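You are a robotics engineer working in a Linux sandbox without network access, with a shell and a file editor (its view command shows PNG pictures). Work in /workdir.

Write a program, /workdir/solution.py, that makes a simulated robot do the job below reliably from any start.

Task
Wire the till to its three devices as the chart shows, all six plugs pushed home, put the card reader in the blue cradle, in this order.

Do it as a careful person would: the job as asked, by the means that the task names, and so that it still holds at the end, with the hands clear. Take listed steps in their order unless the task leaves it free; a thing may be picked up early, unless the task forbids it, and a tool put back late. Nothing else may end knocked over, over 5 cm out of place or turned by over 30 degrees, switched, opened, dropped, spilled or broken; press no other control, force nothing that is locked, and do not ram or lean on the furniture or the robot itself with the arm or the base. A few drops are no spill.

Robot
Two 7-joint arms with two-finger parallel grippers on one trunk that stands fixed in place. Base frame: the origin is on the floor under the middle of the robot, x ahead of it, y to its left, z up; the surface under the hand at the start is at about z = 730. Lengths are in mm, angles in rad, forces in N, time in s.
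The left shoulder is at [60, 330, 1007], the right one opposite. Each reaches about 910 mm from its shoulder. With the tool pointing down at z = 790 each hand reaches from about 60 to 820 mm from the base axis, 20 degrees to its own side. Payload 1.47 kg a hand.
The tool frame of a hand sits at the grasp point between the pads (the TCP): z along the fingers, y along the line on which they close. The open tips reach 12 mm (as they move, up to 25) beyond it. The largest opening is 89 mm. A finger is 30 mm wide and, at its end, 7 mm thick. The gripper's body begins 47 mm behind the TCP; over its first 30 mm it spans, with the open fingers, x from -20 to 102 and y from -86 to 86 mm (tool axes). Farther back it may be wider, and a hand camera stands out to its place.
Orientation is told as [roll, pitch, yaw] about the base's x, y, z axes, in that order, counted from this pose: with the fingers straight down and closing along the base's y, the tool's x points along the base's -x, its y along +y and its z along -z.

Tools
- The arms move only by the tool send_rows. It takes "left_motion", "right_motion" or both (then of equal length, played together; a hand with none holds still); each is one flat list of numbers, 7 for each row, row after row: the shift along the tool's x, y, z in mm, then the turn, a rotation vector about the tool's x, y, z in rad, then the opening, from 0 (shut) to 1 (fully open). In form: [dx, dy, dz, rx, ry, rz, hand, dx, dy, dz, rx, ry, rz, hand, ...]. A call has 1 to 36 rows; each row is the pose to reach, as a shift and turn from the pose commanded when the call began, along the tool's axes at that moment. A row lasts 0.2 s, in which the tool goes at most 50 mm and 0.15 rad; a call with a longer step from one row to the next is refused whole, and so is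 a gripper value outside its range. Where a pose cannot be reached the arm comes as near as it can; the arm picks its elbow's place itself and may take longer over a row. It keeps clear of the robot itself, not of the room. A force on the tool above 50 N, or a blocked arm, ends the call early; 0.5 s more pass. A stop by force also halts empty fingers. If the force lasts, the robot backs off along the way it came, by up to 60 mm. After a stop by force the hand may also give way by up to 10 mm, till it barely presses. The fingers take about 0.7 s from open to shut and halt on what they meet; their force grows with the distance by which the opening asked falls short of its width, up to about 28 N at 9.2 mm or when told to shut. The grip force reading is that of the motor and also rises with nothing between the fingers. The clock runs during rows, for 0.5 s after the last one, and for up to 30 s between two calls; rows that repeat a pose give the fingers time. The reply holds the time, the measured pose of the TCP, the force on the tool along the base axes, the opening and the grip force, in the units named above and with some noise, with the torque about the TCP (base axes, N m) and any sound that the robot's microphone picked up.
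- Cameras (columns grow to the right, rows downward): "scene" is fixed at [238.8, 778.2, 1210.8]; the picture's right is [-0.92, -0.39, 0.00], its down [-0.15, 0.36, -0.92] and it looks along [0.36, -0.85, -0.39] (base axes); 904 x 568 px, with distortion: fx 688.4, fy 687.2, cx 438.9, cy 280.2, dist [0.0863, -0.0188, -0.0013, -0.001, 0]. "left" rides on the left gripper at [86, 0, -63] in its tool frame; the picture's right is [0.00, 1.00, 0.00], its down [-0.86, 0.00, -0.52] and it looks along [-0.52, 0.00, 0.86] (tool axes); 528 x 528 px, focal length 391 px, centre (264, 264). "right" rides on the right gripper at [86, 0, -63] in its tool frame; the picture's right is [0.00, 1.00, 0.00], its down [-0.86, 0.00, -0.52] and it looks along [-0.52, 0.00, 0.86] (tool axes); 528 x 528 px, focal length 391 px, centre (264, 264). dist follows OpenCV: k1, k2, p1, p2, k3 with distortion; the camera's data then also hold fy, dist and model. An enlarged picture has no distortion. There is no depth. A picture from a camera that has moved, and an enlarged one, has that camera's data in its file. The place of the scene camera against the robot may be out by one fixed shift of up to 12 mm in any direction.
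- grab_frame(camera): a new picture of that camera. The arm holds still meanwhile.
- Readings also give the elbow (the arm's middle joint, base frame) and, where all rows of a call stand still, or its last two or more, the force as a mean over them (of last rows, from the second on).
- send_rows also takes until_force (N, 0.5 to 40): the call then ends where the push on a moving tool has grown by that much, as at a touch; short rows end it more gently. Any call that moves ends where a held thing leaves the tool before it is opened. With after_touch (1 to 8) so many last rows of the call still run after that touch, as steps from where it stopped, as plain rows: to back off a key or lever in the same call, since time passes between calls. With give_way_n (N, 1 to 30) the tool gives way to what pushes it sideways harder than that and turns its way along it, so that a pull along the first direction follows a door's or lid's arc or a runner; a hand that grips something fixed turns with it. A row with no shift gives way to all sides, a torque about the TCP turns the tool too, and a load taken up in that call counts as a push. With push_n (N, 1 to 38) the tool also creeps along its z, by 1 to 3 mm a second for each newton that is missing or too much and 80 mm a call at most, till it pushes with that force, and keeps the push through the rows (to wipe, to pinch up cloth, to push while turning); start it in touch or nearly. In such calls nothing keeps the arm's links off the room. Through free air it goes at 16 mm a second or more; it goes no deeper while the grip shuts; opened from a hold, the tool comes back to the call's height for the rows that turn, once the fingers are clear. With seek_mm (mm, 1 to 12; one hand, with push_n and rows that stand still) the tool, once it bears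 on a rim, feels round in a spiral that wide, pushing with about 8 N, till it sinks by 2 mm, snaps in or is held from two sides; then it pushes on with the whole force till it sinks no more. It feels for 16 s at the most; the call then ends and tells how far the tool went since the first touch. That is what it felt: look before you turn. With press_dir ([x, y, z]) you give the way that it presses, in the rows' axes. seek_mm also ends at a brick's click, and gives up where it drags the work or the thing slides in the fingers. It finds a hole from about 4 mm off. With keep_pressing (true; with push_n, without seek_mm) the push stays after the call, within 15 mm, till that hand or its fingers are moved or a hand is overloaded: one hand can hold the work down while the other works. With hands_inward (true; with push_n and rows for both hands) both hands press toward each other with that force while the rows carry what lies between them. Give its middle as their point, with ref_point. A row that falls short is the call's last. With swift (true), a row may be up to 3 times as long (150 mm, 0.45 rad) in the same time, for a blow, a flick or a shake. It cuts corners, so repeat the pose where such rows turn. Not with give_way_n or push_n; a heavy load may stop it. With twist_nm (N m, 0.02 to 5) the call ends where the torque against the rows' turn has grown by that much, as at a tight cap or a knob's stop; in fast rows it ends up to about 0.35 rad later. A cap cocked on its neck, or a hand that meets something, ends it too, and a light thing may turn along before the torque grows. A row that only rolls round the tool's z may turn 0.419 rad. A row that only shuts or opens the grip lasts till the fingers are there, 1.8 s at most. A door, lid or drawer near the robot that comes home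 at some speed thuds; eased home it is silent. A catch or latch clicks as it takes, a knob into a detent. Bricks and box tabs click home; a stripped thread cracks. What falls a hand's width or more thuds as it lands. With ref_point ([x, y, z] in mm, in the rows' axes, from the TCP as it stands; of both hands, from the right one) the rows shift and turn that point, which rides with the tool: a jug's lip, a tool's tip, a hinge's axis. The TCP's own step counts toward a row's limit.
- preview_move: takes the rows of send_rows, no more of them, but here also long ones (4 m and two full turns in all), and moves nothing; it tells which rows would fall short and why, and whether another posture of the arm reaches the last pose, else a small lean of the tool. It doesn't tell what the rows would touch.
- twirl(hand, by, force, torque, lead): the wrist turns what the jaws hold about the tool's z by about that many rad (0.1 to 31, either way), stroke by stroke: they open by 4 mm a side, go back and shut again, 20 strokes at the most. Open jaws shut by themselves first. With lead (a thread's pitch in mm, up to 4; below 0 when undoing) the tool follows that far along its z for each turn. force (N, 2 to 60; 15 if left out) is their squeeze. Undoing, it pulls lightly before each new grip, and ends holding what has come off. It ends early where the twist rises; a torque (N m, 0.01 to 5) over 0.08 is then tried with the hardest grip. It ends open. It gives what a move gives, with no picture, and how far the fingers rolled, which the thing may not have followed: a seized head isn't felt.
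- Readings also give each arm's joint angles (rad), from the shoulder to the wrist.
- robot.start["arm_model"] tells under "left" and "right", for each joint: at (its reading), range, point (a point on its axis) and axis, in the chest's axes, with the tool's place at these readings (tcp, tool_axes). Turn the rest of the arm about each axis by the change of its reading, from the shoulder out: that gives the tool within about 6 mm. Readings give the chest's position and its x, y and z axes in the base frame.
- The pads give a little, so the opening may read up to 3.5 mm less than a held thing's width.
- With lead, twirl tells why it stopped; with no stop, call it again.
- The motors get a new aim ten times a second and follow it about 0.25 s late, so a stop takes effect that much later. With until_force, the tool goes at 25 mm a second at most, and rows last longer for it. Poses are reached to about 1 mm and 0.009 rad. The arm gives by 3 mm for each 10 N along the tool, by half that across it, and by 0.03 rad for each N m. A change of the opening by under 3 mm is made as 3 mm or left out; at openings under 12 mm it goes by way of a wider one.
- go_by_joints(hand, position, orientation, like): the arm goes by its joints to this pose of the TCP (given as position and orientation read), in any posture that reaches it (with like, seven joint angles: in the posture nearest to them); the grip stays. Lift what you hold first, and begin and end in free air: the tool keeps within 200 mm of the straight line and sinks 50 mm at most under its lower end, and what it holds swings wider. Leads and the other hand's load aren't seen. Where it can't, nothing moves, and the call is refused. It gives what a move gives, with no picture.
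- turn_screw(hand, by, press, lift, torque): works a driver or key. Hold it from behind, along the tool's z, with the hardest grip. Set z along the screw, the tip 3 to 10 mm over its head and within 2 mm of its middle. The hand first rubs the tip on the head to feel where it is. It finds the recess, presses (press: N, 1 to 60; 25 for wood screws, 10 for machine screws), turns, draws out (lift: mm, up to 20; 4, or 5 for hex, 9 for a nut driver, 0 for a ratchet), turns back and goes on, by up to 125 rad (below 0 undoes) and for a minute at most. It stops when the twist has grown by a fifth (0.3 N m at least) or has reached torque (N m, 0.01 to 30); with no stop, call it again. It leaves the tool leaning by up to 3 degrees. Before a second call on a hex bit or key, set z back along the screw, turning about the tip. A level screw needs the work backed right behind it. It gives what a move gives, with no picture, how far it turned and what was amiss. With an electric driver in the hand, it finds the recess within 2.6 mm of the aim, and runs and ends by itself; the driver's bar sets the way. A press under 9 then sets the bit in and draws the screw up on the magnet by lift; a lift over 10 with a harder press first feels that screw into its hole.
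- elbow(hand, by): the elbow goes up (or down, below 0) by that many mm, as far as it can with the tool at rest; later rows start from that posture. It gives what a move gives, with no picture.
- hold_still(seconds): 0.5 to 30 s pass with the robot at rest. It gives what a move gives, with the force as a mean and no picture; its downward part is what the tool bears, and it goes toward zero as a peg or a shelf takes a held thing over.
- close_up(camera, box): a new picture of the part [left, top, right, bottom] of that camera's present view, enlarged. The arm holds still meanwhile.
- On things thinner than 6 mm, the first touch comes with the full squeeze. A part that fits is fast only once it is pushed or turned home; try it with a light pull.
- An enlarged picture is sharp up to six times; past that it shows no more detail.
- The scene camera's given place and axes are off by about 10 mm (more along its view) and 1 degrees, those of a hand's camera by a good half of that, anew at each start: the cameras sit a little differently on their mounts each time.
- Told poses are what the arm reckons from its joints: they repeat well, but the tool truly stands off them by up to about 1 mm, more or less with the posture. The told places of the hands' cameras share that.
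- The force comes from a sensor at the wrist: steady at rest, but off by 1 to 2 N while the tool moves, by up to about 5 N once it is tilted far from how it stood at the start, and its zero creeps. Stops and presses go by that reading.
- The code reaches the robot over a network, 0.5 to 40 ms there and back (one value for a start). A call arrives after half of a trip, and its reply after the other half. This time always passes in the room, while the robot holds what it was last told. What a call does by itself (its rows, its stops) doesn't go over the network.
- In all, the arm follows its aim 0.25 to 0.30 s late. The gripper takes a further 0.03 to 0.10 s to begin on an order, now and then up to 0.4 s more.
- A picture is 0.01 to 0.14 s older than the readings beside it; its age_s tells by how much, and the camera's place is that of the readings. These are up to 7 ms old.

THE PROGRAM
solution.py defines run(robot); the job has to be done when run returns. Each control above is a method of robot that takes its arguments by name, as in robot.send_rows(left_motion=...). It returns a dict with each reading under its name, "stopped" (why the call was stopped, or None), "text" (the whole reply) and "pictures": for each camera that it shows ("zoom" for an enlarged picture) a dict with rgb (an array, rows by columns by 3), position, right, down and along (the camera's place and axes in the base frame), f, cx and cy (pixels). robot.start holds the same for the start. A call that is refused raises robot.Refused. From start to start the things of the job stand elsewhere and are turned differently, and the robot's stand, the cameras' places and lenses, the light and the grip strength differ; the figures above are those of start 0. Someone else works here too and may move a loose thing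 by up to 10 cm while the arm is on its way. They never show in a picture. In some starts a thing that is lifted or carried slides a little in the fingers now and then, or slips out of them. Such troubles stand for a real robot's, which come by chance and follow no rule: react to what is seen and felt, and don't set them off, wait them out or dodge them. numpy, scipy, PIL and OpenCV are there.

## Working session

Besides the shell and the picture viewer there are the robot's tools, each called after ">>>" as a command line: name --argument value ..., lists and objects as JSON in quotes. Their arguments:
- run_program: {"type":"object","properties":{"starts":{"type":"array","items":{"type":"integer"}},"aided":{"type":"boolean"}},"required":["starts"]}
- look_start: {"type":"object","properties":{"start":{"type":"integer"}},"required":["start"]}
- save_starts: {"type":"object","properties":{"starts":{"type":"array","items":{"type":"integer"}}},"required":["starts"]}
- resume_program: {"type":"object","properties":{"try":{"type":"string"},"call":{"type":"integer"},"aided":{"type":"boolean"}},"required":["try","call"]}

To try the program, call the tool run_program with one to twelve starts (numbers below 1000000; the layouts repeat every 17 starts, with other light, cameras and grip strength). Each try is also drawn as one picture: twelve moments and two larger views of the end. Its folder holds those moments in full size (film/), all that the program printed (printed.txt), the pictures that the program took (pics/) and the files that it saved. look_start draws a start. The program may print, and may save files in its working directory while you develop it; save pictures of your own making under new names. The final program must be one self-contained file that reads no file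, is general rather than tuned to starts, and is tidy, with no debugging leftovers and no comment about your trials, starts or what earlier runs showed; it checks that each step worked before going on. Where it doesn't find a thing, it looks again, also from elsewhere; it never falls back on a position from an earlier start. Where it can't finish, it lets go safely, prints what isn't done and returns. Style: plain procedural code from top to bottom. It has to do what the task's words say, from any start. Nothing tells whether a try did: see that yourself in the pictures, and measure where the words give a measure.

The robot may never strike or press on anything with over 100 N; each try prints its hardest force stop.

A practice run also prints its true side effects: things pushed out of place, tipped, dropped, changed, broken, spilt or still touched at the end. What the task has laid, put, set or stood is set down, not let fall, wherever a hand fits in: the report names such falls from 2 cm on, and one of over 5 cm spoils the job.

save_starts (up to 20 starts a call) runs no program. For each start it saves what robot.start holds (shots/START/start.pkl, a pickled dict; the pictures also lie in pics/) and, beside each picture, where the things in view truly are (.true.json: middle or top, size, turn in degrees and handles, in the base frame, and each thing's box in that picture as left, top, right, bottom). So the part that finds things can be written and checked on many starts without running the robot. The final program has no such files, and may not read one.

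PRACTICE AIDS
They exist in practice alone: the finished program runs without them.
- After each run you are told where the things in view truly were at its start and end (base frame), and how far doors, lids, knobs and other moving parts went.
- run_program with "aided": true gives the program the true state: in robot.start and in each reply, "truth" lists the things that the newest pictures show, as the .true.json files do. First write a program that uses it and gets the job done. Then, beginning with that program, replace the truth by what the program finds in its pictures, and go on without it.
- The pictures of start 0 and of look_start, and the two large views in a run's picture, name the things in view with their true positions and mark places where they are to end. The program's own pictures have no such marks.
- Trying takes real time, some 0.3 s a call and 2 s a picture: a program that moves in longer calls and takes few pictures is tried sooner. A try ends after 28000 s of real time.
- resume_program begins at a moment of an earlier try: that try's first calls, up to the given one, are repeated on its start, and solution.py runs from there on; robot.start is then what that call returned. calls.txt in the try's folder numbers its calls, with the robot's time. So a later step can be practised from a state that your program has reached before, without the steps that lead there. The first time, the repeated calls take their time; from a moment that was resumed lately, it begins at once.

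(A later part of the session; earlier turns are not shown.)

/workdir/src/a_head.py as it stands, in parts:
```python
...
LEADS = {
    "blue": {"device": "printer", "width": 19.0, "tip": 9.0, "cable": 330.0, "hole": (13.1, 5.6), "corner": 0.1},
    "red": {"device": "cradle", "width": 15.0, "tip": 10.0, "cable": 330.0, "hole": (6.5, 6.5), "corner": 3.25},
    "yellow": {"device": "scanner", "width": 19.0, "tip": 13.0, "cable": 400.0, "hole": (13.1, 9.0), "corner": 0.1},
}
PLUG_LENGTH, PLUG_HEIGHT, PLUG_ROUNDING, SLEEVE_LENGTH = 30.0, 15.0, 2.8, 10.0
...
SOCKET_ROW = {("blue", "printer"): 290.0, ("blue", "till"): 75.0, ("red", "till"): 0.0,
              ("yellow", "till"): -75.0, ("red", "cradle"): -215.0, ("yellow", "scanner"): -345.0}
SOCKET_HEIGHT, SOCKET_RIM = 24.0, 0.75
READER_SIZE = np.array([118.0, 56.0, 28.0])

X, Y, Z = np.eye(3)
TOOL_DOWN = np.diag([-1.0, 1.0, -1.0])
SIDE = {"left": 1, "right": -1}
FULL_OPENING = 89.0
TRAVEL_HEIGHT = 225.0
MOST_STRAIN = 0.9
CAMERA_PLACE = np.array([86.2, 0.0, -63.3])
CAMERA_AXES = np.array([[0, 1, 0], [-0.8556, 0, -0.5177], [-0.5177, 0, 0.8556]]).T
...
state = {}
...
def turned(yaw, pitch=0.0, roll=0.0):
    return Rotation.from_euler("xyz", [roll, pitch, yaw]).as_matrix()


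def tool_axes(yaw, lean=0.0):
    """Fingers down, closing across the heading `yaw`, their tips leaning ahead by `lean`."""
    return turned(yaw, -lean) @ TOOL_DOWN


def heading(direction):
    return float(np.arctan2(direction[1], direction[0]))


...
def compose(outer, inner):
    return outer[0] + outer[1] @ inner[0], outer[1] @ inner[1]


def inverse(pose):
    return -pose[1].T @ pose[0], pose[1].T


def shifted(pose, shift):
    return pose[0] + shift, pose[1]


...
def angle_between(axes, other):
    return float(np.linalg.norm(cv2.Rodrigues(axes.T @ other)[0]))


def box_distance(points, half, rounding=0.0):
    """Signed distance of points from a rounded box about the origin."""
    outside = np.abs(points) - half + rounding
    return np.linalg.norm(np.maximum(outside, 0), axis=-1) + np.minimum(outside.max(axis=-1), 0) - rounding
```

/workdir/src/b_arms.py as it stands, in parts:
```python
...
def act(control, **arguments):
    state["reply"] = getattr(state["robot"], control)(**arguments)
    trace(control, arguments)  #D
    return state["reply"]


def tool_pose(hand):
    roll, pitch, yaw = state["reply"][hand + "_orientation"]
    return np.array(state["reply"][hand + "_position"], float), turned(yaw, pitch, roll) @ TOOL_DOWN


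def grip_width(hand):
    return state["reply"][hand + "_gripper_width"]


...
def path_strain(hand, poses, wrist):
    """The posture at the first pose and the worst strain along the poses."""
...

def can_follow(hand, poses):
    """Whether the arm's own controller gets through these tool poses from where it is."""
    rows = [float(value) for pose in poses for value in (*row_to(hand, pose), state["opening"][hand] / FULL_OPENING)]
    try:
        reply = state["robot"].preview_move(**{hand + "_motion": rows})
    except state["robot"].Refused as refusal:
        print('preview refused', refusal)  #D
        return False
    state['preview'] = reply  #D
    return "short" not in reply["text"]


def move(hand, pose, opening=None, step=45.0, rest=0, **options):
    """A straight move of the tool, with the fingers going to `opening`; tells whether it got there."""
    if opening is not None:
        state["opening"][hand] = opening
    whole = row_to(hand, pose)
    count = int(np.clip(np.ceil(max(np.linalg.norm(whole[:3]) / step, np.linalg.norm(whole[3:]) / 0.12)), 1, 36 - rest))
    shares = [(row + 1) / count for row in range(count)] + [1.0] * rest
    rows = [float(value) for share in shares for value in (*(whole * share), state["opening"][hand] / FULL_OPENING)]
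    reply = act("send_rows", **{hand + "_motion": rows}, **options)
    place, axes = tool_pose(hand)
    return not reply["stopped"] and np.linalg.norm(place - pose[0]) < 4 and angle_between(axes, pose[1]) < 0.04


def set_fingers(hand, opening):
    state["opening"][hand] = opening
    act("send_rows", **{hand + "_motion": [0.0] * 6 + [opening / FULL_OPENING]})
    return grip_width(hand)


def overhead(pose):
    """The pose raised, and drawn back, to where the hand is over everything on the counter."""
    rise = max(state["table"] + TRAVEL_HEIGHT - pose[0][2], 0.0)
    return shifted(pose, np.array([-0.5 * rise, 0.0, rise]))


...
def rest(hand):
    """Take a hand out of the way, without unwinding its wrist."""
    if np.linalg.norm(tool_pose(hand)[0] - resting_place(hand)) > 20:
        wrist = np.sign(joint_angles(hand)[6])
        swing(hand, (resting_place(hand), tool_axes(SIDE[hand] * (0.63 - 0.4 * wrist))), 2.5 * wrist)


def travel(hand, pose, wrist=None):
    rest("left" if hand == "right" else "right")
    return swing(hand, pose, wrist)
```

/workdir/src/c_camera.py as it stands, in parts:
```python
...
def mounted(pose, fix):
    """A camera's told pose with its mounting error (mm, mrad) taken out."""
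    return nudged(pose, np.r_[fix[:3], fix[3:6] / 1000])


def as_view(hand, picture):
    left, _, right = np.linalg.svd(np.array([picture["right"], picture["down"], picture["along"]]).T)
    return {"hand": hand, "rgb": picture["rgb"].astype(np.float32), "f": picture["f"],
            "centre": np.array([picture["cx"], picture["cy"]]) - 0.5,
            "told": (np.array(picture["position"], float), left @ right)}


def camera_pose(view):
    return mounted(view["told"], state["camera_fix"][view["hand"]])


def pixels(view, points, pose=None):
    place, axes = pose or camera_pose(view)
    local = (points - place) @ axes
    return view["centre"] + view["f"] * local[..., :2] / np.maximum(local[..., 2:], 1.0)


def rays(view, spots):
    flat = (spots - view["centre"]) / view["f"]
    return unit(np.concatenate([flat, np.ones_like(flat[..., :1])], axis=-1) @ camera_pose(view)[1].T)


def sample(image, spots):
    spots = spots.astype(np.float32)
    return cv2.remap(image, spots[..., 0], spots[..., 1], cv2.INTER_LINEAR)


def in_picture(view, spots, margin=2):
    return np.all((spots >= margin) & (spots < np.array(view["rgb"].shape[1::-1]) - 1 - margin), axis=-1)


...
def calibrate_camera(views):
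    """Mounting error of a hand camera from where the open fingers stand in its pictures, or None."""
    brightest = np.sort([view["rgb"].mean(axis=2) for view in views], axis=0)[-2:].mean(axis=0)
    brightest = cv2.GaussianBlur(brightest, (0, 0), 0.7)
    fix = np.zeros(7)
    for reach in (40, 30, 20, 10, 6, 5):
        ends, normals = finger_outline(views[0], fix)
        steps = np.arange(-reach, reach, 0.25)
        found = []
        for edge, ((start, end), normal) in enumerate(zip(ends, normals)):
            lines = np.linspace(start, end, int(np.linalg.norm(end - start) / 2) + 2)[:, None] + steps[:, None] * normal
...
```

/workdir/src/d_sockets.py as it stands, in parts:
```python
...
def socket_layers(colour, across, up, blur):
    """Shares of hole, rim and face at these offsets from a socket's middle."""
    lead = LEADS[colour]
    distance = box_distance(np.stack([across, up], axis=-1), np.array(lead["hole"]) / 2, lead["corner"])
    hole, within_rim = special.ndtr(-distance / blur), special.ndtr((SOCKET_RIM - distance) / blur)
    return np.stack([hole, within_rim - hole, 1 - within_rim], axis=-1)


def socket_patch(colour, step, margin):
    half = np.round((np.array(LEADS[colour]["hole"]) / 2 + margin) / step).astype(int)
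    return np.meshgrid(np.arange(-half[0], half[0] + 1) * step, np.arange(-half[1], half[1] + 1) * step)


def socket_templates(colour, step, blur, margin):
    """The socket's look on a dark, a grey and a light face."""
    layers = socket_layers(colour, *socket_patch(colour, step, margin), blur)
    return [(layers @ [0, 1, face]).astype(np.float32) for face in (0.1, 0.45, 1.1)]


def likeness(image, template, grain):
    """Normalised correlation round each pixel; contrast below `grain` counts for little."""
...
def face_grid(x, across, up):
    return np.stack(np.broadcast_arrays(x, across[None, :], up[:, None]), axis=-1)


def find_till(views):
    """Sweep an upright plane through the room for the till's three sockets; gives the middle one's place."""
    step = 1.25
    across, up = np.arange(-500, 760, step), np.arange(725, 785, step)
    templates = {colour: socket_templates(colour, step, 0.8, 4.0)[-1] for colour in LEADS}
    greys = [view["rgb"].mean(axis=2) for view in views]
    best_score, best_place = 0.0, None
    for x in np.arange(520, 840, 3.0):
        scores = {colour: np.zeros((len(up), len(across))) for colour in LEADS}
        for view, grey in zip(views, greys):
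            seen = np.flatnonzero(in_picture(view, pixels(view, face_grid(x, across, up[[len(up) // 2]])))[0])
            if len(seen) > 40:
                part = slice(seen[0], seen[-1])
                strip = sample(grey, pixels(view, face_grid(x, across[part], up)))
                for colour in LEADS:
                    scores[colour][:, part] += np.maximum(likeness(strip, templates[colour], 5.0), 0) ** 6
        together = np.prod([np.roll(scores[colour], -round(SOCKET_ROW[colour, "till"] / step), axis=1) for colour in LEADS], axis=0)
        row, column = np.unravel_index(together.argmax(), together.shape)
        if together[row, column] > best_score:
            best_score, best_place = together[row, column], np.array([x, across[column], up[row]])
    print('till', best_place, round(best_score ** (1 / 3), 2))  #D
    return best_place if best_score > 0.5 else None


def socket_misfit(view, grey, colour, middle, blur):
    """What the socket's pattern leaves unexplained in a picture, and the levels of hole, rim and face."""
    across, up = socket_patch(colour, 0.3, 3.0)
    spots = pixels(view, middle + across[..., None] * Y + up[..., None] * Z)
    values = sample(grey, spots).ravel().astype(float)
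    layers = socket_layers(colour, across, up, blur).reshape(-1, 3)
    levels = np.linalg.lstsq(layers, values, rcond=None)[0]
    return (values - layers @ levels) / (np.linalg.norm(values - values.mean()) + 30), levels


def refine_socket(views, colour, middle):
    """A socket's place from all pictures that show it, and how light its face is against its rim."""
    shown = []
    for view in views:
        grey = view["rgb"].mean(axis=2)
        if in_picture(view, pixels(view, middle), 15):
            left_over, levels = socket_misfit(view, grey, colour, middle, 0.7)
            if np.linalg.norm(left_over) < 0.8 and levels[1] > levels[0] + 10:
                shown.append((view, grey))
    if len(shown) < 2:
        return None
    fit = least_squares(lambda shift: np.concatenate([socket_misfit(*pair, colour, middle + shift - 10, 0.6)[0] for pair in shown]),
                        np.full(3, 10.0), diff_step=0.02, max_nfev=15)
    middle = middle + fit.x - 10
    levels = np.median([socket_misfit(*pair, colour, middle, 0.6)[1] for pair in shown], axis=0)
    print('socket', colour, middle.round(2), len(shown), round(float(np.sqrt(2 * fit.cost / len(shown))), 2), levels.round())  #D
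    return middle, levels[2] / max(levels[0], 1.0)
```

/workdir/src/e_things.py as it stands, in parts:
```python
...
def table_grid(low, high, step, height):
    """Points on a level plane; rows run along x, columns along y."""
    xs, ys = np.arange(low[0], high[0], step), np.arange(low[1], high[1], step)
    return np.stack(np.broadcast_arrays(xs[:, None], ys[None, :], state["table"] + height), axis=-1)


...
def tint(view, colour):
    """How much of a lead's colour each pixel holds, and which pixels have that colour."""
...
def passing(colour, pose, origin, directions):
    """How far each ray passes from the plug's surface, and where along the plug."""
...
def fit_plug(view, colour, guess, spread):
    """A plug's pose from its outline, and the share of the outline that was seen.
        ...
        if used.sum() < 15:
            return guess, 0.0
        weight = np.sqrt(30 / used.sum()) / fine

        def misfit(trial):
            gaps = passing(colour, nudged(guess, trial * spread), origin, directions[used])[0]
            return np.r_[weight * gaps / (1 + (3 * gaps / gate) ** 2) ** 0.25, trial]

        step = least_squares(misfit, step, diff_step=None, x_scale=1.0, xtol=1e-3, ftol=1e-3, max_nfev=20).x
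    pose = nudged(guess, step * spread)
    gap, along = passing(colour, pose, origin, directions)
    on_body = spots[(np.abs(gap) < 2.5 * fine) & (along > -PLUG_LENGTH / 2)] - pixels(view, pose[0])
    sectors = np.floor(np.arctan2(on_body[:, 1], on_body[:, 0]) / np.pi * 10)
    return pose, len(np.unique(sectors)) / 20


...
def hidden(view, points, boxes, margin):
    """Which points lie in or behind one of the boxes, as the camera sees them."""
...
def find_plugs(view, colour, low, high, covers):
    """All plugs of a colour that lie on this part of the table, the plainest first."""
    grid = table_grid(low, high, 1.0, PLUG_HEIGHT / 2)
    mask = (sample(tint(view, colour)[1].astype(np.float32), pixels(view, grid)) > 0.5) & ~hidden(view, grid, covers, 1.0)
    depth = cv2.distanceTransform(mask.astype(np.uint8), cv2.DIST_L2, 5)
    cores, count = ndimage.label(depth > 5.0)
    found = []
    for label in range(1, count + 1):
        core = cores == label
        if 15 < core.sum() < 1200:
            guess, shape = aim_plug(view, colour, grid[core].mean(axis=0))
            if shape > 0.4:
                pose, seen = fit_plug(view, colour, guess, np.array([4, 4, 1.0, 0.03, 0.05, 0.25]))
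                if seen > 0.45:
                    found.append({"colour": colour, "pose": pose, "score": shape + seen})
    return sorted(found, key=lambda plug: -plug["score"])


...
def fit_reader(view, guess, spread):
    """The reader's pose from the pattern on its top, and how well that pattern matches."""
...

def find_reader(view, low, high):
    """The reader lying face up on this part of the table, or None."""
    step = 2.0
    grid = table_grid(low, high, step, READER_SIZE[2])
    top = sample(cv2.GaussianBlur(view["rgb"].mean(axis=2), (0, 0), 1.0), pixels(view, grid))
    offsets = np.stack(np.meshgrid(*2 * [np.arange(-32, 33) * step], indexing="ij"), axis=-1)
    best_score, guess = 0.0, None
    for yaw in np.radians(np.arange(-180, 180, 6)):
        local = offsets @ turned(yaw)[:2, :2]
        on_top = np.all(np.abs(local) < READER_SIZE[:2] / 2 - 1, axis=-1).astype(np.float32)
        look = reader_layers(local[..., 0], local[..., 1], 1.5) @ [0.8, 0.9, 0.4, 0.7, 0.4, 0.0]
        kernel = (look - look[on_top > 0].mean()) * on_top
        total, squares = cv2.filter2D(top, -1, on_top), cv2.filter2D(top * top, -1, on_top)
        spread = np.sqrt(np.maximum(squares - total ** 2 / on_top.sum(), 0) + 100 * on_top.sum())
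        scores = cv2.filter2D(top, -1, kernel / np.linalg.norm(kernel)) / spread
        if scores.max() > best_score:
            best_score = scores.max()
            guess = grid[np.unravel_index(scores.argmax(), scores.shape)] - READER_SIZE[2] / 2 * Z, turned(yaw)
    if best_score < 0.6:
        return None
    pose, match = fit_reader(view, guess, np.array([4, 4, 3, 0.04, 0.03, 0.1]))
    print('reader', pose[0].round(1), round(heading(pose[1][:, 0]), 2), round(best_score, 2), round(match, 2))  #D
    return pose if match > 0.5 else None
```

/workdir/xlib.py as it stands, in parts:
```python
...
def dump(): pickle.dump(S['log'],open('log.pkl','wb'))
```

```bash
cd /workdir && python - <<'E'
s=open('src/b_arms.py').read()
a=s.index('def can_follow'); b=s.index('def move(')
s=s[:a]+s[b:]
open('src/b_arms.py','w').write(s)
s=open('src/a_head.py').read()
s=s.replace('MOST_STRAIN = 0.9','MOST_STRAIN = 1.0')
s=s.replace('''
X, Y, Z =''','''# The room the devices take, from the table under the till's middle socket: depth, left, height (from, to).
DEVICE_BOXES = [
    (0, 200, -112, 112, 0, 49), (33, 200, -108, 108, 0, 133),                                   # till
    (0, 150, 235, 345, 0, 49), (28, 150, 237, 343, 0, 130),                                     # printer
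    (0, 22, -258, -172, 0, 50), (0, 165, -257, -173, 0, 38), (154, 165, -257, -173, 0, 43),     # cradle
    (0, 92, -384, -306, 0, 47), (31, 97, -379, -311, 0, 141),                                   # scanner
]
# The goods at both ends of the free stretch of counter, and the chart behind it.
BORDER_BOXES = [(-200, 60, -800, -543, 0, 45), (-150, 0, -800, -576, 0, 115),
                (-270, 200, 590, 800, 0, 70), (190, 330, -230, 260, 0, 270)]
FREE_STRETCH = np.array([[-262.0, -545.0], [130.0, 590.0]])
POCKET = np.array([88.0, 0.0, 6.0])  # the floor of the cradle's pocket, from its socket

X, Y, Z =''')
open('src/a_head.py','w').write(s)

s=open('src/c_camera.py').read()
s=s.replace('''def camera_pose(view):''','''def look(hand, spot=None, size=None):
    """A picture from a hand at rest; with `spot`, an enlarged one of `size` mm round that point."""
    act("hold_still", seconds=0.5)
    if spot is None:
        return as_view(hand, state["robot"].grab_frame(camera=hand)["pictures"][hand])
    lens = state["lens"][hand]
    pose = mounted(compose(tool_pose(hand), (CAMERA_PLACE, CAMERA_AXES)), state["camera_fix"][hand])
    limit = min(lens["rgb"].shape[:2])
    half = min(lens["f"] * size / 2 / np.linalg.norm(spot - pose[0]), limit / 2)
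    middle = np.clip(pixels(lens, spot, pose), half, limit - half)
    box = np.round(np.r_[middle - half, middle + half]).clip(0, limit).tolist()
    return as_view(hand, state["robot"].close_up(camera=hand, box=box)["pictures"]["zoom"])


def looking_at(target, distance, elevation, yaw):
    """The tool pose whose camera looks down at a point."""
    axes = tool_axes(yaw, np.arctan2(CAMERA_AXES[2, 2], -CAMERA_AXES[0, 2]) - elevation)
    return target - axes @ (distance * CAMERA_AXES[:, 2] + CAMERA_PLACE), axes


def camera_pose(view):''')
open('src/c_camera.py','w').write(s)

s=open('src/d_sockets.py').read()
a=s.index('def socket_misfit')
s=s[:a]+'''def socket_misfit(view, colour, middle):
    """What a socket's pattern at this place leaves unexplained in a picture."""
    across, up = socket_patch(colour, 0.2, 2.0)
    spots = pixels(view, middle + across[..., None] * Y + up[..., None] * Z)
    pixel = np.linalg.norm(middle - camera_pose(view)[0]) / view["f"]
    values = ndimage.map_coordinates(view["grey"], spots.reshape(-1, 2).T[::-1], order=1, mode="nearest", output=float)
    layers = socket_layers(colour, across, up, 0.1 + 0.7 * pixel).reshape(-1, 3)
    levels = np.linalg.lstsq(layers, values, rcond=None)[0]
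    return (values - layers @ levels) / (np.linalg.norm(values - values.mean()) + 100)


def find_socket(views, colour, guess, depth_spread):
    """A socket's middle, within some mm of the guess, from the pictures that show it; or None."""
    step = 0.2
    offsets = np.arange(-16, 16, step)
    near = np.abs(offsets) < 7
    grid = face_grid(guess[0], guess[1] + offsets, guess[2] + offsets)
    shown, places = [], []
    for view in views:
        blur = 0.2 + 0.7 * np.linalg.norm(guess - camera_pose(view)[0]) / view["f"]
        face = sample(view["grey"], pixels(view, grid))
        scores = np.max([likeness(face, template, 3.0) for template in socket_templates(colour, step, blur, 2.0)], axis=0)
        scores *= near[:, None] & near & in_picture(view, pixels(view, grid), 10)
        if scores.max() > 0.7:
            shown.append(view)
            places.append(grid[np.unravel_index(scores.argmax(), scores.shape)])
    if not shown:
        return None
    start = np.median(places, axis=0)

    def misfit(shift):
        return np.r_[np.concatenate([socket_misfit(view, colour, start + shift) for view in shown]), 0.03 * shift[0] / depth_spread]

    fit = least_squares(misfit, np.zeros(3), xtol=1e-3, ftol=1e-5, max_nfev=20)
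    print('socket', colour, (start + fit.x).round(2), (start + fit.x - guess).round(2), len(shown), round(float(np.sqrt(2 * fit.cost / len(shown))), 2))  #D
    return start + fit.x


def find_devices():
    """Look along the counter with both hands, set their cameras right and find the row of sockets."""
    views = {hand: [] for hand in SIDE}
    for distance, elevation, reach in ((350, 0.68, 680), (300, 0.85, 720)):
        for hand in SIDE:
            for y, yaw in ((330, 0.15), (200, -0.3), (120, 0.2), (30, -0.35)):
                target = np.array([reach, 80 + SIDE[hand] * y, 780])
                travel(hand, looking_at(target, distance, elevation, SIDE[hand] * yaw))
                views[hand].append(look(hand))
            state["lens"][hand], state["camera_fix"][hand] = views[hand][0], calibrate_camera(views[hand])
            print('fix', hand, np.round(state["camera_fix"][hand], 2))  #D
        if any(fix is None for fix in state["camera_fix"].values()):
            continue
        every = views["left"] + views["right"]
        middle = find_till(every)
        if middle is None:
            continue
        offsets = {colour: SOCKET_ROW[colour, "till"] * Y for colour in LEADS}
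        found = {colour: find_socket(every, colour, middle + offsets[colour], 5.0) for colour in LEADS}
        if all(place is not None for place in found.values()):
            middle = np.mean([found[colour] - offsets[colour] for colour in LEADS], axis=0)
            state["origin"] = middle - SOCKET_HEIGHT * Z
            state["table"] = state["origin"][2]
            state["sockets"] = {socket: middle + offset * Y for socket, offset in SOCKET_ROW.items()}
            return True
    return False


'''
s=s.replace('''    greys = [view["rgb"].mean(axis=2) for view in views]
''','').replace('for view, grey in zip(views, greys):','for view in views:').replace('strip = sample(grey,','strip = sample(view["grey"],')
open('src/d_sockets.py','w').write(s)
s=open('src/c_camera.py').read()
s=s.replace('''    return {"hand": hand, "rgb": picture["rgb"].astype(np.float32), "f": picture["f"],''','''    rgb = picture["rgb"].astype(np.float32)
    return {"hand": hand, "rgb": rgb, "grey": rgb.mean(axis=2), "f": picture["f"],''').replace('view["rgb"].mean(axis=2) for view','view["grey"] for view')
open('src/c_camera.py','w').write(s)
s=open('src/e_things.py').read()
s=s.replace('view["rgb"].mean(axis=2)','view["grey"]').replace('return pose if match > 0.5 else None','return pose if match > 0.3 else None')
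s=s.replace('''    depth = cv2.distanceTransform(mask.astype(np.uint8), cv2.DIST_L2, 5)
''','''    depth = cv2.distanceTransform(cv2.morphologyEx(mask.astype(np.uint8), cv2.MORPH_CLOSE, np.ones((7, 7))), cv2.DIST_L2, 5)
''').replace('if seen > 0.45:','if seen > 0.4 and shape + seen > 1.1:').replace('diff_step=None, x_scale=1.0, ','')
s=s.replace('def find_reader(view, low, high):','def find_reader(view, low, high, floor=0.0):').replace('table_grid(low, high, step, READER_SIZE[2])','table_grid(low, high, step, floor + READER_SIZE[2])')
open('src/e_things.py','w').write(s)
E
cat > src/f_scene.py <<'E'
# ---------------------------------------------------------------- what lies where

def fixed_boxes(extents):
    extents = np.array(extents, float)
    return [((state["origin"] + (low + high) / 2, np.eye(3)), (high - low) / 2) for low, high in zip(extents[:, ::2], extents[:, 1::2])]


def plug_box(colour, pose):
    half = np.array([PLUG_LENGTH + SLEEVE_LENGTH + LEADS[colour]["tip"], LEADS[colour]["width"], PLUG_HEIGHT]) / 2
    return shifted(pose, pose[1][:, 0] * (LEADS[colour]["tip"] - SLEEVE_LENGTH) / 2), half


def seated_pose(socket):
    return state["sockets"][socket] - PLUG_LENGTH / 2 * X, np.eye(3)


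def loose_boxes(scene, but=None):
    things = scene["plugs"] + ([scene["reader"]] if scene["reader"] else [])
    return [thing["box"] for thing in things if thing is not but]


def obstacles(scene, but=None):
    seated = [plug_box(socket[0], seated_pose(socket)) for socket in state["seated"]]
    return fixed_boxes(DEVICE_BOXES + BORDER_BOXES) + seated + loose_boxes(scene, but)


def distance_to(points, boxes):
    return min([box_distance((points - pose[0]) @ pose[1], half).min() for pose, half in boxes] + [1000.0])


def patch(pose, along, across, step=2.0):
    """Points of a rectangle in a thing's own level plane."""
    xs, ys = (np.linspace(*ends, int(abs(ends[1] - ends[0]) / step) + 2) for ends in (along, across))
    return pose[0] + np.array([(x, y, 0.0) for x in xs for y in ys]) @ pose[1].T


def on_map(layer, points):
    cells = np.round((points[..., :2] - state["origin"][:2] - FREE_STRETCH[0]) / MAP_STEP).astype(int)
    inside = np.all((cells >= 0) & (cells < layer.shape), axis=-1)
    cells = np.clip(cells, 0, np.array(layer.shape) - 1)
    return layer[cells[..., 0], cells[..., 1]] & inside


def top_view(y, back=170.0, yaw=0.0):
    """A picture from above the counter, at this place along the row."""
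    place = state["origin"] + [-back, y, 320.0]
    place[0] = min(place[0], 540.0)
    hand = state["busy"] if abs(place[1]) < 40 else "left" if place[1] > 0 else "right"
    travel(hand, (place, tool_axes(yaw)))
    view = look(hand)
    if hand not in state["wood"]:
        bare = table_grid(place[:2] - [60, 150], place[:2] + [120, 150], 4.0, 0.0)
        state["wood"][hand] = np.median(sample(view["rgb"], pixels(view, bare)).reshape(-1, 3), axis=0)
    return view


def read_scene(views):
    """The loose plugs, the reader and a map of the cables, from pictures taken from above."""
    low, high = state["origin"][:2] + FREE_STRETCH
    scene = {"plugs": [], "reader": None}
    covers = fixed_boxes(DEVICE_BOXES + BORDER_BOXES) + [plug_box(socket[0], seated_pose(socket)) for socket in state["seated"]]
    for view in sorted(views, key=lambda view: view["told"][0][1]):
        y = view["told"][0][1]
        pose = find_reader(view, (low[0], max(y - 320, low[1] - 40)), (high[0], y + 320))
        if pose is not None:
            scene["reader"] = {"pose": pose, "box": (pose, READER_SIZE / 2)}
            covers.append(scene["reader"]["box"])
            break
    for colour in LEADS:
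        found = [dict(plug, view=view) for view in views for plug in find_plugs(view, colour, low, high, covers)]
        kept = []
        for plug in sorted(found, key=lambda plug: abs(plug["pose"][0][1] - plug["view"]["told"][0][1]) / 1000 - plug["score"]):
            if len(kept) < len(free_sockets(colour)) and all(np.linalg.norm(plug["pose"][0] - other["pose"][0]) > 14 for other in kept):
                kept.append(dict(plug, box=plug_box(colour, plug["pose"])))
        scene["plugs"] += kept
    grid = table_grid(low, high, MAP_STEP, 2.0)
    nearest = np.argmin([np.abs(grid[..., 1] - view["told"][0][1]) + 1e4 * ~in_picture(view, pixels(view, grid)) for view in views], axis=0)
    scene["cable"] = {colour: np.zeros(grid.shape[:2], bool) for colour in LEADS}
    for (number, view), colour in itertools.product(enumerate(views), LEADS):
        plugs = [plug["box"] for plug in scene["plugs"] if plug["colour"] == colour]
        coloured = sample(tint(view, colour)[1].astype(np.float32), pixels(view, grid)) > 0.3
        scene["cable"][colour] |= coloured & (nearest == number) & ~hidden(view, grid, covers + plugs, 2.0)
    scene["cables"] = np.any(list(scene["cable"].values()), axis=0)
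    for plug in scene["plugs"]:
        top = patch(shifted(plug["pose"], 8 * Z), (-20, 12), (-6, 6))
        others = np.any([tint(plug["view"], colour)[1] for colour in LEADS if colour != plug["colour"]], axis=0)
        plug["buried"] = sample(others.astype(np.float32), pixels(plug["view"], top[None])).mean() > 0.04
    return scene


def free_sockets(colour):
    return [socket for socket in SOCKET_ROW if socket[0] == colour and socket not in state["seated"]]


def survey():
    """Look the counter over from above, and from more places while something is missing."""
    places = [-330.0, -125.0, 260.0]
    views = [top_view(y) for y in (places if state["busy"] == "right" else places[::-1])]
    scene = read_scene(views)
    for extra in ([(-440.0, 150.0), (-280.0, 130.0), (-145.0, 130.0)], [(30.0, 200.0), (175.0, 130.0), (420.0, 170.0)]):
        if len(scene["plugs"]) + len(state["seated"]) < len(SOCKET_ROW) or scene["reader"] is None:
            views += [top_view(*place) for place in extra]
            scene = read_scene(views)
    show_scene(scene, views)  #D
    return scene


E
cat > src/g_plan.py <<'E'
# ---------------------------------------------------------------- planning

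def finger_reach(opening):
    """How far the fingertips stand beyond the TCP."""
    return np.interp(opening, [0, 18, 31, 58, 89], [24.1, 24.9, 24.6, 21.3, 12.0])


def gripper_points(opening):
    """Points on the fingers, the gripper's body and its camera, in the tool frame."""
    tip, inner = finger_reach(opening), opening / 2
    sections = [(-15, 15, inner + 7, tip), (-15, 15, inner + 7, tip - 9), (-15, 15, inner + 14, tip - 11),
                (-15, 15, inner + 15, tip - 23), (-17, 17, inner + 20, tip - 35), (-20, 20, inner + 27, tip - 47),
                (-20, 20, 53 + 0.37 * opening, -37 - 0.29 * opening), (-28, 28, 53 + 0.37 * opening, -80), (-37, 37, 50, -137),
                (-57, -34, 17, -73), (-57, -34, 17, -115), (40, 102, 45, -62), (40, 115, 45, -95)]
    points = [(x, y, z) for low, high, half, z in sections for x in np.linspace(low, high, 5) for y in (-half, half)]
    points += [(x, y, z) for low, high, half, z in sections[6:] for x in (low, high) for y in (-half / 2, 0, half / 2)]
    return np.array(points + [(x, y, tip) for x in (-15, 0, 15) for y in (-inner, inner)])


def clearance(poses, opening, boxes):
    points = gripper_points(opening)
    return distance_to(np.concatenate([place + points @ axes.T for place, axes in poses]), boxes)


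def backed(tool, distance):
    return shifted(tool, -distance * tool[1][:, 2])


def level(pose):
    return pose[0], turned(heading(pose[1][:, 0]))


def grip_pose(pose, width, along, height, lean, flip):
    """The tool pose with the shut fingertips `height` over the table, on a thing at this pose."""
    axes = tool_axes(heading(pose[1][:, 0]) + flip * np.pi, lean)
    tips = pose[0] + along * level(pose)[1][:, 0]
    tips[2] = state["table"] + height + 15 * np.sin(lean)
    return tips - finger_reach(width) * axes[:, 2], axes


def grips(pose, boxes, width, openings, height, styles):
    """Ways for either hand to take a thing without touching the boxes, the easiest first.

    A style is (shift along the thing, lean of the tool, whether it faces backward, its cost).
    """
    found = []
    for along, lean, flip, cost in styles:
        tool = grip_pose(pose, width, along, height, lean, flip)
        way_in = [backed(tool, distance) for distance in (0, 12, 25, 45, HOVER)]
        rooms = [(clearance(way_in, opening, boxes), opening) for opening in openings]
        room, opening = max(rooms, key=lambda pair: min(pair[0], 4.0) + 0.01 * pair[1])
        if room < 1.0:
            continue
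        for hand, wrist in itertools.product(SIDE, (-2.5, 2.5)):
            joints, strain = path_strain(hand, [overhead(way_in[-1]), way_in[-1], tool], wrist)
            if strain < MOST_STRAIN:
                found.append({"hand": hand, "wrist": joints[6], "tool": tool, "hold": compose(inverse(tool), level(pose)),
                              "width": width, "opening": opening, "style": (along, height, lean, flip), "strain": strain,
                              "cost": cost + 0.3 * max(6.0 - room, 0) + setbacks(pose[0], hand) + 0.05 * (hand != state["busy"])})
    return sorted(found, key=lambda grip: grip["cost"] + grip["strain"])


def setbacks(place, hand):
    """What earlier failures near this place add to the cost of trying there again."""
    return sum(1.0 + (hand == then) for spot, then in state["setbacks"] if np.linalg.norm(spot - place) < 15)


def holding(grip, pose):
    """The tool pose that puts the held thing at this pose."""
    return compose(pose, inverse(grip["hold"]))


def carry_cost(grip, poses, boxes):
    """The cost of a grip that also has to bring its thing through these poses."""
    tools = [holding(grip, pose) for pose in poses]
    room = clearance(tools + [backed(tools[-1], 40)], grip["width"] + 14, boxes)
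    if room < 1.0:
        return np.inf
    return grip["cost"] + 0.3 * max(5.0 - room, 0) + max(grip["strain"], path_strain(grip["hand"], tools, grip["wrist"])[1])


def plug_grips(scene, plug):
    width = LEADS[plug["colour"]]["width"]
    styles = [(-7.0, 0.17, 0, 0.0), (-7.0, 0.33, 0, 0.6), (-7.0, 0.17, 1, 1.0), (-15.0, 0.17, 0, 1.5)]
    return grips(plug["pose"], obstacles(scene, plug), width, (width + 18, width + 9), 1.2, styles)


def crowding(scene, colour, pose, layer):
    """How much cable lies where the fingers have to stand beside a plug: 0 for none, 1 for a length."""
    half = LEADS[colour]["width"] / 2
    sides = np.concatenate([patch(pose, (-24, 10), (side * (half + 2), side * (half + 17))) for side in (-1, 1)])
    return min(on_map(layer, sides).mean() / 0.12, 1.5)


def before_socket(socket):
    """Points of the room that the hand and its plug need before a socket."""
    return patch((state["sockets"][socket] - 14 * Z, np.eye(3)), (-88, 0), (-30, 30), 8.0)


def blocks(box, socket):
    return distance_to(before_socket(socket), [box]) < 3


def rear(pose):
    return pose[0] - (PLUG_LENGTH / 2 + SLEEVE_LENGTH) * pose[1][:, 0]


def overstretch(scene, plug, pose):
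    """How far the other end of the lead would have to follow if this plug were at the pose."""
    colour = plug["colour"]
    ends = [other["pose"] for other in scene["plugs"] if other["colour"] == colour and other is not plug]
    ends += [seated_pose(socket) for socket in state["seated"] if socket[0] == colour]
    return max([np.linalg.norm(rear(end) - rear(pose)) - 0.9 * LEADS[colour]["cable"] for end in ends] + [0.0])


def pairs(scene):
    """Each loose plug with its socket: of a lead's two plugs, the left one goes to the left socket."""
    for colour in LEADS:
        plugs = sorted((plug for plug in scene["plugs"] if plug["colour"] == colour), key=lambda plug: -plug["pose"][0][1])
        sockets = sorted(free_sockets(colour), key=lambda socket: -SOCKET_ROW[socket])
        if len(plugs) == 1:
            sockets = [min(sockets, key=lambda socket: abs(state["sockets"][socket][1] - plugs[0]["pose"][0][1]))]
        yield from zip(plugs, sockets)


def spot_cost(scene, plug, pose):
    """How poor a place on the table is to leave a plug at."""
    colour, box = plug["colour"], plug_box(plug["colour"], pose)
    place = pose[0] - state["origin"]
    if not (FREE_STRETCH[0, 0] + 45 < place[0] < -65 and FREE_STRETCH[0, 1] + 70 < place[1] < FREE_STRETCH[1, 1] - 70):
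        return np.inf
    if distance_to(patch(pose, (-35, 30), (-30, 30), 10.0), obstacles(scene, plug)) < 5:
        return np.inf
    foreign = np.any([layer for name, layer in scene["cable"].items() if name != colour], axis=0)
    return (3 * sum(blocks(box, socket) for socket in SOCKET_ROW if socket not in state["seated"] and socket != plug["socket"])
            + crowding(scene, colour, pose, foreign) + on_map(foreign, patch(pose, (-25, 25), (-9, 9))).any()
            + overstretch(scene, plug, pose) / 15)


def plug_spots(scene, plug):
    """Places to leave a plug at, pointing at the devices and on the way to its socket; the best first."""
    spots = []
    start, goal = plug["pose"][0], state["sockets"][plug["socket"]]
    for x, y in itertools.product((-125.0, -160.0, -195.0), np.arange(-460.0, 520.0, 25.0)):
        pose = state["origin"] + [x, y, PLUG_HEIGHT / 2], np.eye(3)
        detour = np.linalg.norm(pose[0] - goal) + 0.5 * np.linalg.norm(pose[0] - start)
        if detour < 1.5 * np.linalg.norm(goal - start) + 300:
            spots.append((spot_cost(scene, plug, pose) + detour / 400, pose))
    return sorted((spot for spot in spots if np.isfinite(spot[0])), key=lambda spot: spot[0])


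def plan_insert(scene, plug):
    socket = plug["socket"]
    if any(blocks(box, socket) for box in loose_boxes(scene, plug)):
        return None
    home = seated_pose(socket)
    boxes = fixed_boxes(DEVICE_BOXES + BORDER_BOXES)
    options = [(carry_cost(grip, [shifted(home, np.array([-70, 0, 25])), home], boxes), grip) for grip in plug["grips"]]
    cost, grip = min(options + [(np.inf, None)], key=lambda option: option[0])
    return {"do": insert_plug, "thing": plug, "grip": grip, "cost": cost + overstretch(scene, plug, home) / 50}


def plan_shift(scene, plug):
    """Lay a plug down elsewhere: out of the way, turned round or within the other hand's reach."""
    best = None
    boxes = obstacles(scene, plug)
    for cost, spot in plug_spots(scene, plug)[:30] if plug["grips"] else []:
        if best and cost > best["cost"]:
            break
        if np.linalg.norm(spot[0] - plug["pose"][0]) < 30 and angle_between(spot[1], plug["pose"][1]) < 0.3:
            continue
        for grip in plug["grips"][:6]:
            total = cost + carry_cost(grip, [spot], boxes)
            if total < (best["cost"] if best else np.inf):
                best = {"do": shift_plug, "thing": plug, "grip": grip, "spot": spot, "cost": total}
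    return best


def cable_course(layer, pose):
    """Poses along a plug's cable, facing the plug, as far as it can be followed on the map."""
    course, yaw, lost = [rear(pose)], heading(-pose[1][:, 0]), 0
    while len(course) < 40 and lost < 5:
        turns = np.linspace(-0.7, 0.7, 15)
        ways = np.stack([np.cos(yaw + turns), np.sin(yaw + turns), 0 * turns], axis=1)
        hits = on_map(layer, course[-1] + np.arange(3.0, 13.0)[:, None, None] * ways).sum(axis=0) * np.cos(turns)
        lost = 0 if hits.max() > 3 else lost + 1
        if not lost:
            yaw += np.average(turns, weights=(hits / hits.max()) ** 6)
        course.append(course[-1] + 5 * turned(yaw)[:, 0])
    course = np.array(course[:len(course) - lost])
    course[:, 2] = state["table"] + 2
    return [(here, turned(heading(ahead - behind))) for ahead, here, behind in zip(course, course[2:], course[4:])]


def plan_pull(scene, plug):
    """Draw a plug that the fingers cannot get at into the open, by its cable."""
    best = None
    colour, boxes = plug["colour"], obstacles(scene, plug)
    hemmed_in = plug["pose"][0][0] > state["origin"][0] - 25
    backward = np.pi if hemmed_in else heading(-plug["pose"][1][:, 0])
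    draws = [length * turned(backward + turn)[:, 0] for length in range(50, 190, 20)
             for turn in ((0.0,) if hemmed_in else (0.0, -0.5, 0.5, -1.0, 1.0))]
    draws = sorted(((spot_cost(scene, plug, shifted(plug["pose"], draw)) + np.linalg.norm(draw) / 150, draw) for draw in draws),
                   key=lambda pair: pair[0])
    for number, pose in list(enumerate(cable_course(scene["cable"][colour], plug["pose"])))[2::2]:
        sides = np.concatenate([patch(pose, (-16, 16), (7 * side, 20 * side)) for side in (-1, 1)])
        cost = number / 20 + 25 * on_map(scene["cables"], sides).mean()
        if best and cost > best["cost"]:
            continue
        for grip in grips(pose, boxes, 4.0, (24.0,), 0.5, [(0.0, 0.0, 0, 0.0), (0.0, 0.12, 0, 0.3)])[:2]:
            for draw_cost, draw in draws[:4]:
                if pose[0][0] + draw[0] > state["origin"][0] + FREE_STRETCH[0, 0] + 10:
                    total = cost + draw_cost + carry_cost(grip, [shifted(pose, draw / 2), shifted(pose, draw)], boxes)
                    if total < (best["cost"] if best else np.inf):
                        best = {"do": pull_plug, "thing": plug, "grip": grip, "draw": draw, "cable": pose, "cost": total}
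    return best


def reader_grips(scene):
    reader = scene["reader"]
    styles = [(along * (1 - 2 * flip), lean, flip, abs(along) / 50 + lean)
              for flip in (0, 1) for lean in (0.0, 0.17, 0.33, 0.48) for along in (0.0, -22.0, 22.0)]
    height = reader["pose"][0][2] - state["table"] - READER_SIZE[2] / 2 + 11.5
    return grips(reader["pose"], obstacles(scene, reader), READER_SIZE[1], (80.0, 68.0), height, styles)


def reader_spots(scene):
    """Free places for the reader, away from the cables and the sockets; the best first."""
    reader, spots = scene["reader"], []
    boxes = obstacles(scene, reader)
    for x, y, yaw in itertools.product(np.arange(-225.0, 0, 15.0), np.arange(-500.0, -150, 15.0), np.radians(np.arange(0, 180, 30))):
        pose = state["origin"] + [x, y, READER_SIZE[2] / 2], turned(yaw)
        outline = patch(shifted(pose, -6 * Z), (-68, 68), (-38, 38), 12.0)
        if outline[:, 0].min() > state["origin"][0] + FREE_STRETCH[0, 0] - 5 and distance_to(outline, boxes) > 3:
            spots.append((20 * on_map(scene["cables"], patch(pose, (-66, 66), (-36, 36), 4.0)).mean() + (y + 500) / 300
                          + 3 * sum(blocks((pose, READER_SIZE / 2), socket) for socket in SOCKET_ROW if socket not in state["seated"])
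                          + np.linalg.norm(pose[0] - reader["pose"][0]) / 400, pose))
    return sorted(spots, key=lambda spot: spot[0])


def plan_reader_aside(scene, lengthwise=False):
    """Lay the reader on a free place; `lengthwise` has it end up in line with the cradle."""
    best = None
    reader, ways = scene["reader"], reader_grips(scene)[:6]
    spots = [spot for spot in reader_spots(scene) if not lengthwise or abs(spot[1][1][0, 0]) > 0.8]
    for cost, spot in spots[:40]:
        if best and cost > best["cost"]:
            break
        for grip, flip in itertools.product(ways, (0, 1)):
            goal = spot[0], spot[1] @ turned(flip * np.pi)
            turn = angle_between(goal[1], reader["pose"][1])
            total = cost + 0.2 * turn + carry_cost(grip, [goal], obstacles(scene, reader)) if turn < 2.2 else np.inf
            if total < (best["cost"] if best else np.inf):
                best = {"do": shift_reader, "thing": reader, "grip": grip, "spot": goal, "cost": total}
    return best


def pocket_pose(grip):
    """Where the reader lies in the cradle, the way round that this grip brings it."""
    return state["sockets"]["red", "cradle"] + POCKET + READER_SIZE[2] / 2 * Z, turned(grip["style"][3] * np.pi)


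def plan_cradle(scene):
    boxes = fixed_boxes(DEVICE_BOXES + BORDER_BOXES)
    options = [(carry_cost(grip, [shifted(pocket_pose(grip), np.array(shift)) for shift in ([-165, 0, 26], [0, 0, 26], [0, 0, 0])], boxes), grip)
               for grip in reader_grips(scene)]
    cost, grip = min(options + [(np.inf, None)], key=lambda option: option[0])
    return {"do": cradle_reader, "thing": scene["reader"], "grip": grip, "cost": cost} if np.isfinite(cost) else None


def reader_in_the_way(scene):
    """Whether the reader lies on a cable or before a socket."""
    reader = scene["reader"]
    around = on_map(scene["cables"], patch(reader["pose"], (-66, 66), (-35, 35))).sum()
    return around > 6 or any(blocks(reader["box"], socket) for socket in SOCKET_ROW if socket not in state["seated"])


def plan_wiring(scene):
    """The cheapest next step toward having every plug in its socket."""
    plans = []
    for plug, socket in pairs(scene):
        plug["socket"], plug["grips"] = socket, plug_grips(scene, plug)
    if scene["reader"] and state["reader_moves"] < 3:
        hampered = any(not plug["grips"] and distance_to(plug["pose"][0], [scene["reader"]["box"]]) < 45 for plug in scene["plugs"])
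        plan = plan_reader_aside(scene) if hampered or reader_in_the_way(scene) else None
        if plan:
            return plan
    for plug in scene["plugs"]:
        hard = crowding(scene, plug["colour"], plug["pose"], scene["cables"]) + 5 * plug["buried"]
        direct = plan_insert(scene, plug)
        blocking = any(blocks(plug["box"], other["socket"]) for other in scene["plugs"] if other is not plug)
        options = [(direct, hard)]
        if blocking or (direct and direct["cost"] > 2):
            options.append((plan_shift(scene, plug), hard + 1.0))
        if not plug["grips"] or plug["buried"]:
            options.append((plan_pull(scene, plug), 3.0 if plug["buried"] else -2.0))
        elif setbacks(plug["pose"][0], None):
            options.append((plan_pull(scene, plug), 2.0))
        plans += [dict(plan, cost=plan["cost"] + extra) for plan, extra in options if plan and np.isfinite(plan["cost"])]
    for plan in plans: print('  plan', plan['do'].__name__, plan['thing']['colour'], plan['thing']['socket'][1], plan['grip']['hand'], np.round(plan['grip']['style'], 2), round(plan['cost'], 2))  #D
    return min(plans, key=lambda plan: plan["cost"], default=None)


E
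cat > src/h_do.py <<'E'
# ---------------------------------------------------------------- handling

def over_table(hand, opening):
    """Height of the fingertips' lowest corner over the table."""
    place, axes = tool_pose(hand)
    return (place + axes[:, 2] * finger_reach(opening))[2] - 15 * abs(axes[2, 0]) - state["table"]


def lower(hand, depth, force=3.0):
    """Go gently down by `depth` at most; tells whether something was touched."""
    goal = shifted(tool_pose(hand), -depth * Z)
    if depth > 14 and not move(hand, shifted(goal, 10 * Z), step=5.0, until_force=force + 1):
        return True
    move(hand, goal, step=1.5, until_force=force)
    return bool(state["reply"]["stopped"])


def let_go(hand, opening):
    """Open the fingers and draw them off the way they came."""
    set_fingers(hand, opening)
    move(hand, backed(tool_pose(hand), 20), step=5.0, until_force=8.0)
    move(hand, backed(tool_pose(hand), 50))
    state["load"] = None


def set_down(hand, opening):
    """Lower what the hand holds until it rests, and let go."""
    if grip_width(hand) > 2:
        lower(hand, max(over_table(hand, grip_width(hand)), 0) + 3)
    let_go(hand, opening)


def hover(grip):
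    """Bring the hand over its grip with the fingers ready, and take a picture."""
    hand, above = grip["hand"], backed(grip["tool"], HOVER)
    if not (travel(hand, above, grip["wrist"]) or move(hand, above)):
        return None
    return look(hand)


def reaimed(grip, pose):
    """The same grip on a thing that has been seen more exactly, or None if it has been moved."""
    along, height, lean, flip = grip["style"]
    tool = grip_pose(pose, grip["width"], along, height, lean, flip)
    print('  reaim', (tool[0] - grip['tool'][0]).round(1), round(angle_between(tool[1], grip['tool'][1]), 3))  #D
    if np.linalg.norm(tool[0] - grip["tool"][0]) > 10 or angle_between(tool[1], grip["tool"][1]) > 0.3:
        return None
    return dict(grip, tool=tool, hold=compose(inverse(tool), level(pose)))


def reach_down(grip, gap):
    """Bring the open fingers down round a thing until they touch the table, then `gap` up again."""
    hand = grip["hand"]
    move(hand, backed(grip["tool"], HOVER - 25), opening=grip["opening"], rest=2)
    move(hand, backed(grip["tool"], 35), step=20.0)
    if not move(hand, backed(grip["tool"], 7), step=5.0, until_force=4.0) and over_table(hand, grip["opening"]) > 9:
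        return False
    move(hand, shifted(grip["tool"], 4 * Z), step=2.0, until_force=4.0)
    lower(hand, over_table(hand, grip["opening"]) + 3.5)
    height = over_table(hand, grip["opening"])
    print('  touch', round(height, 1))  #D
    move(hand, shifted(tool_pose(hand), gap * Z))
    return height < 8


def take_plug(plug, grip):
    """Pick a plug up by its sides; gives the grip as it turned out, or None."""
    colour, view = plug["colour"], hover(grip)
    if view is None:
        return None
    pose, seen = fit_plug(view, colour, plug["pose"], np.array([4, 4, 1.5, 0.03, 0.05, 0.15]))
    check_truth(colour + ' plug', pose, seen)  #D
    grip = reaimed(grip, pose) if seen > 0.4 else None
    if grip is None:
        return None
    hand = grip["hand"]
    if reach_down(grip, 2.0):
        state["load"] = grip
        width = set_fingers(hand, 0.0)
        if width > grip["width"] + 1.2 and over_table(hand, width) < 4:
            set_fingers(hand, grip["opening"])
            move(hand, shifted(tool_pose(hand), 4.5 * Z))
            width = set_fingers(hand, 0.0)
        if -3.0 < width - grip["width"] < 1.2:
            grip["hold"] = compose(inverse(tool_pose(hand)), level(pose))
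            return grip
    let_go(hand, grip["opening"])
    return None


def still_held(grip):
    return abs(grip_width(grip["hand"]) - grip["width"] + 1) < 3


def held_pose(grip):
    return compose(tool_pose(grip["hand"]), grip["hold"])


def carry(grip, poses, step=25.0):
    """Take the held thing through these poses, stopping if it catches or slips out."""
    for pose in poses:
        goal = holding(grip, pose)
        if not (move(grip["hand"], goal, step=step, until_force=CARRY_FORCE) and still_held(grip)):
            return False
    return True


def way_to(grip, goal, height, back):
    """Poses that lift the held thing to `height`, keep it `back` from the devices and end over the goal."""
    start, limit = held_pose(grip), state["origin"][0] - back
    up = np.array([start[0][0], start[0][1], state["table"] + height])
    poses = [(up, start[1])]
    if up[0] > limit + 5:
        poses.append((np.r_[limit, up[1:]], start[1]))
    return poses + [(np.array([min(goal[0][0], limit), goal[0][1], up[2]]), goal[1])]


def see_in_hand(grip, colour, view):
    """Measure how the plug sits between the fingers; tells whether it was seen."""
    hand = grip["hand"]
    place, axes = grip["hold"]
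    between_pads = place * [1, 0, 1], axes
    for spread in ((1.5, 0.3, 0.7, 0.01, 0.02, 0.01), (4.0, 0.4, 3.0, 0.01, 0.2, 0.02)):
        pose, seen = fit_plug(view, colour, compose(tool_pose(hand), between_pads), np.array(spread))
        print('  in hand', (compose(inverse(tool_pose(hand)), pose)[0] - between_pads[0]).round(2), cv2.Rodrigues(axes.T @ tool_pose(hand)[1].T @ pose[1])[0].ravel().round(3), seen)  #D
        if seen > 0.75:
            break
    if seen > 0.5:
        grip["hold"] = compose(inverse(tool_pose(hand)), pose)
    return seen > 0.5


def push(hand, force, **options):
    """Press toward the devices; tells whether a plug was heard to snap in."""
    still = [0.0] * 6 + [state["opening"][hand] / FULL_OPENING]
    reply = act("send_rows", **{hand + "_motion": still * 5}, push_n=force, press_dir=(tool_pose(hand)[1].T @ X).tolist(), **options)
    return "snap" in reply["text"] or "click" in reply["text"]


def push_home(grip, socket):
    """Line the held plug up with its socket by eye, then feel it in and push it home."""
    hand, colour = grip["hand"], socket[0]
    tip = LEADS[colour]["tip"]
    for seek in (3.0, 5.0, 5.0):
        if not carry(grip, [shifted(seated_pose(socket), np.array([-tip - 29, 0, -1.5]))], step=5.0):
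            return False
        view = look(hand, held_pose(grip)[0] + 8 * X, 70.0)
        seen = see_in_hand(grip, colour, view)
        place = find_socket([view], colour, state["sockets"][socket], 1.5)
        show_in_hand(view, grip, colour, place)  #D
        if not seen:
            return False
        if place is not None:
            state["sockets"][socket] = place
        home = seated_pose(socket)
        if clearance([holding(grip, home)], grip["width"], fixed_boxes(DEVICE_BOXES)) < 2:
            return False
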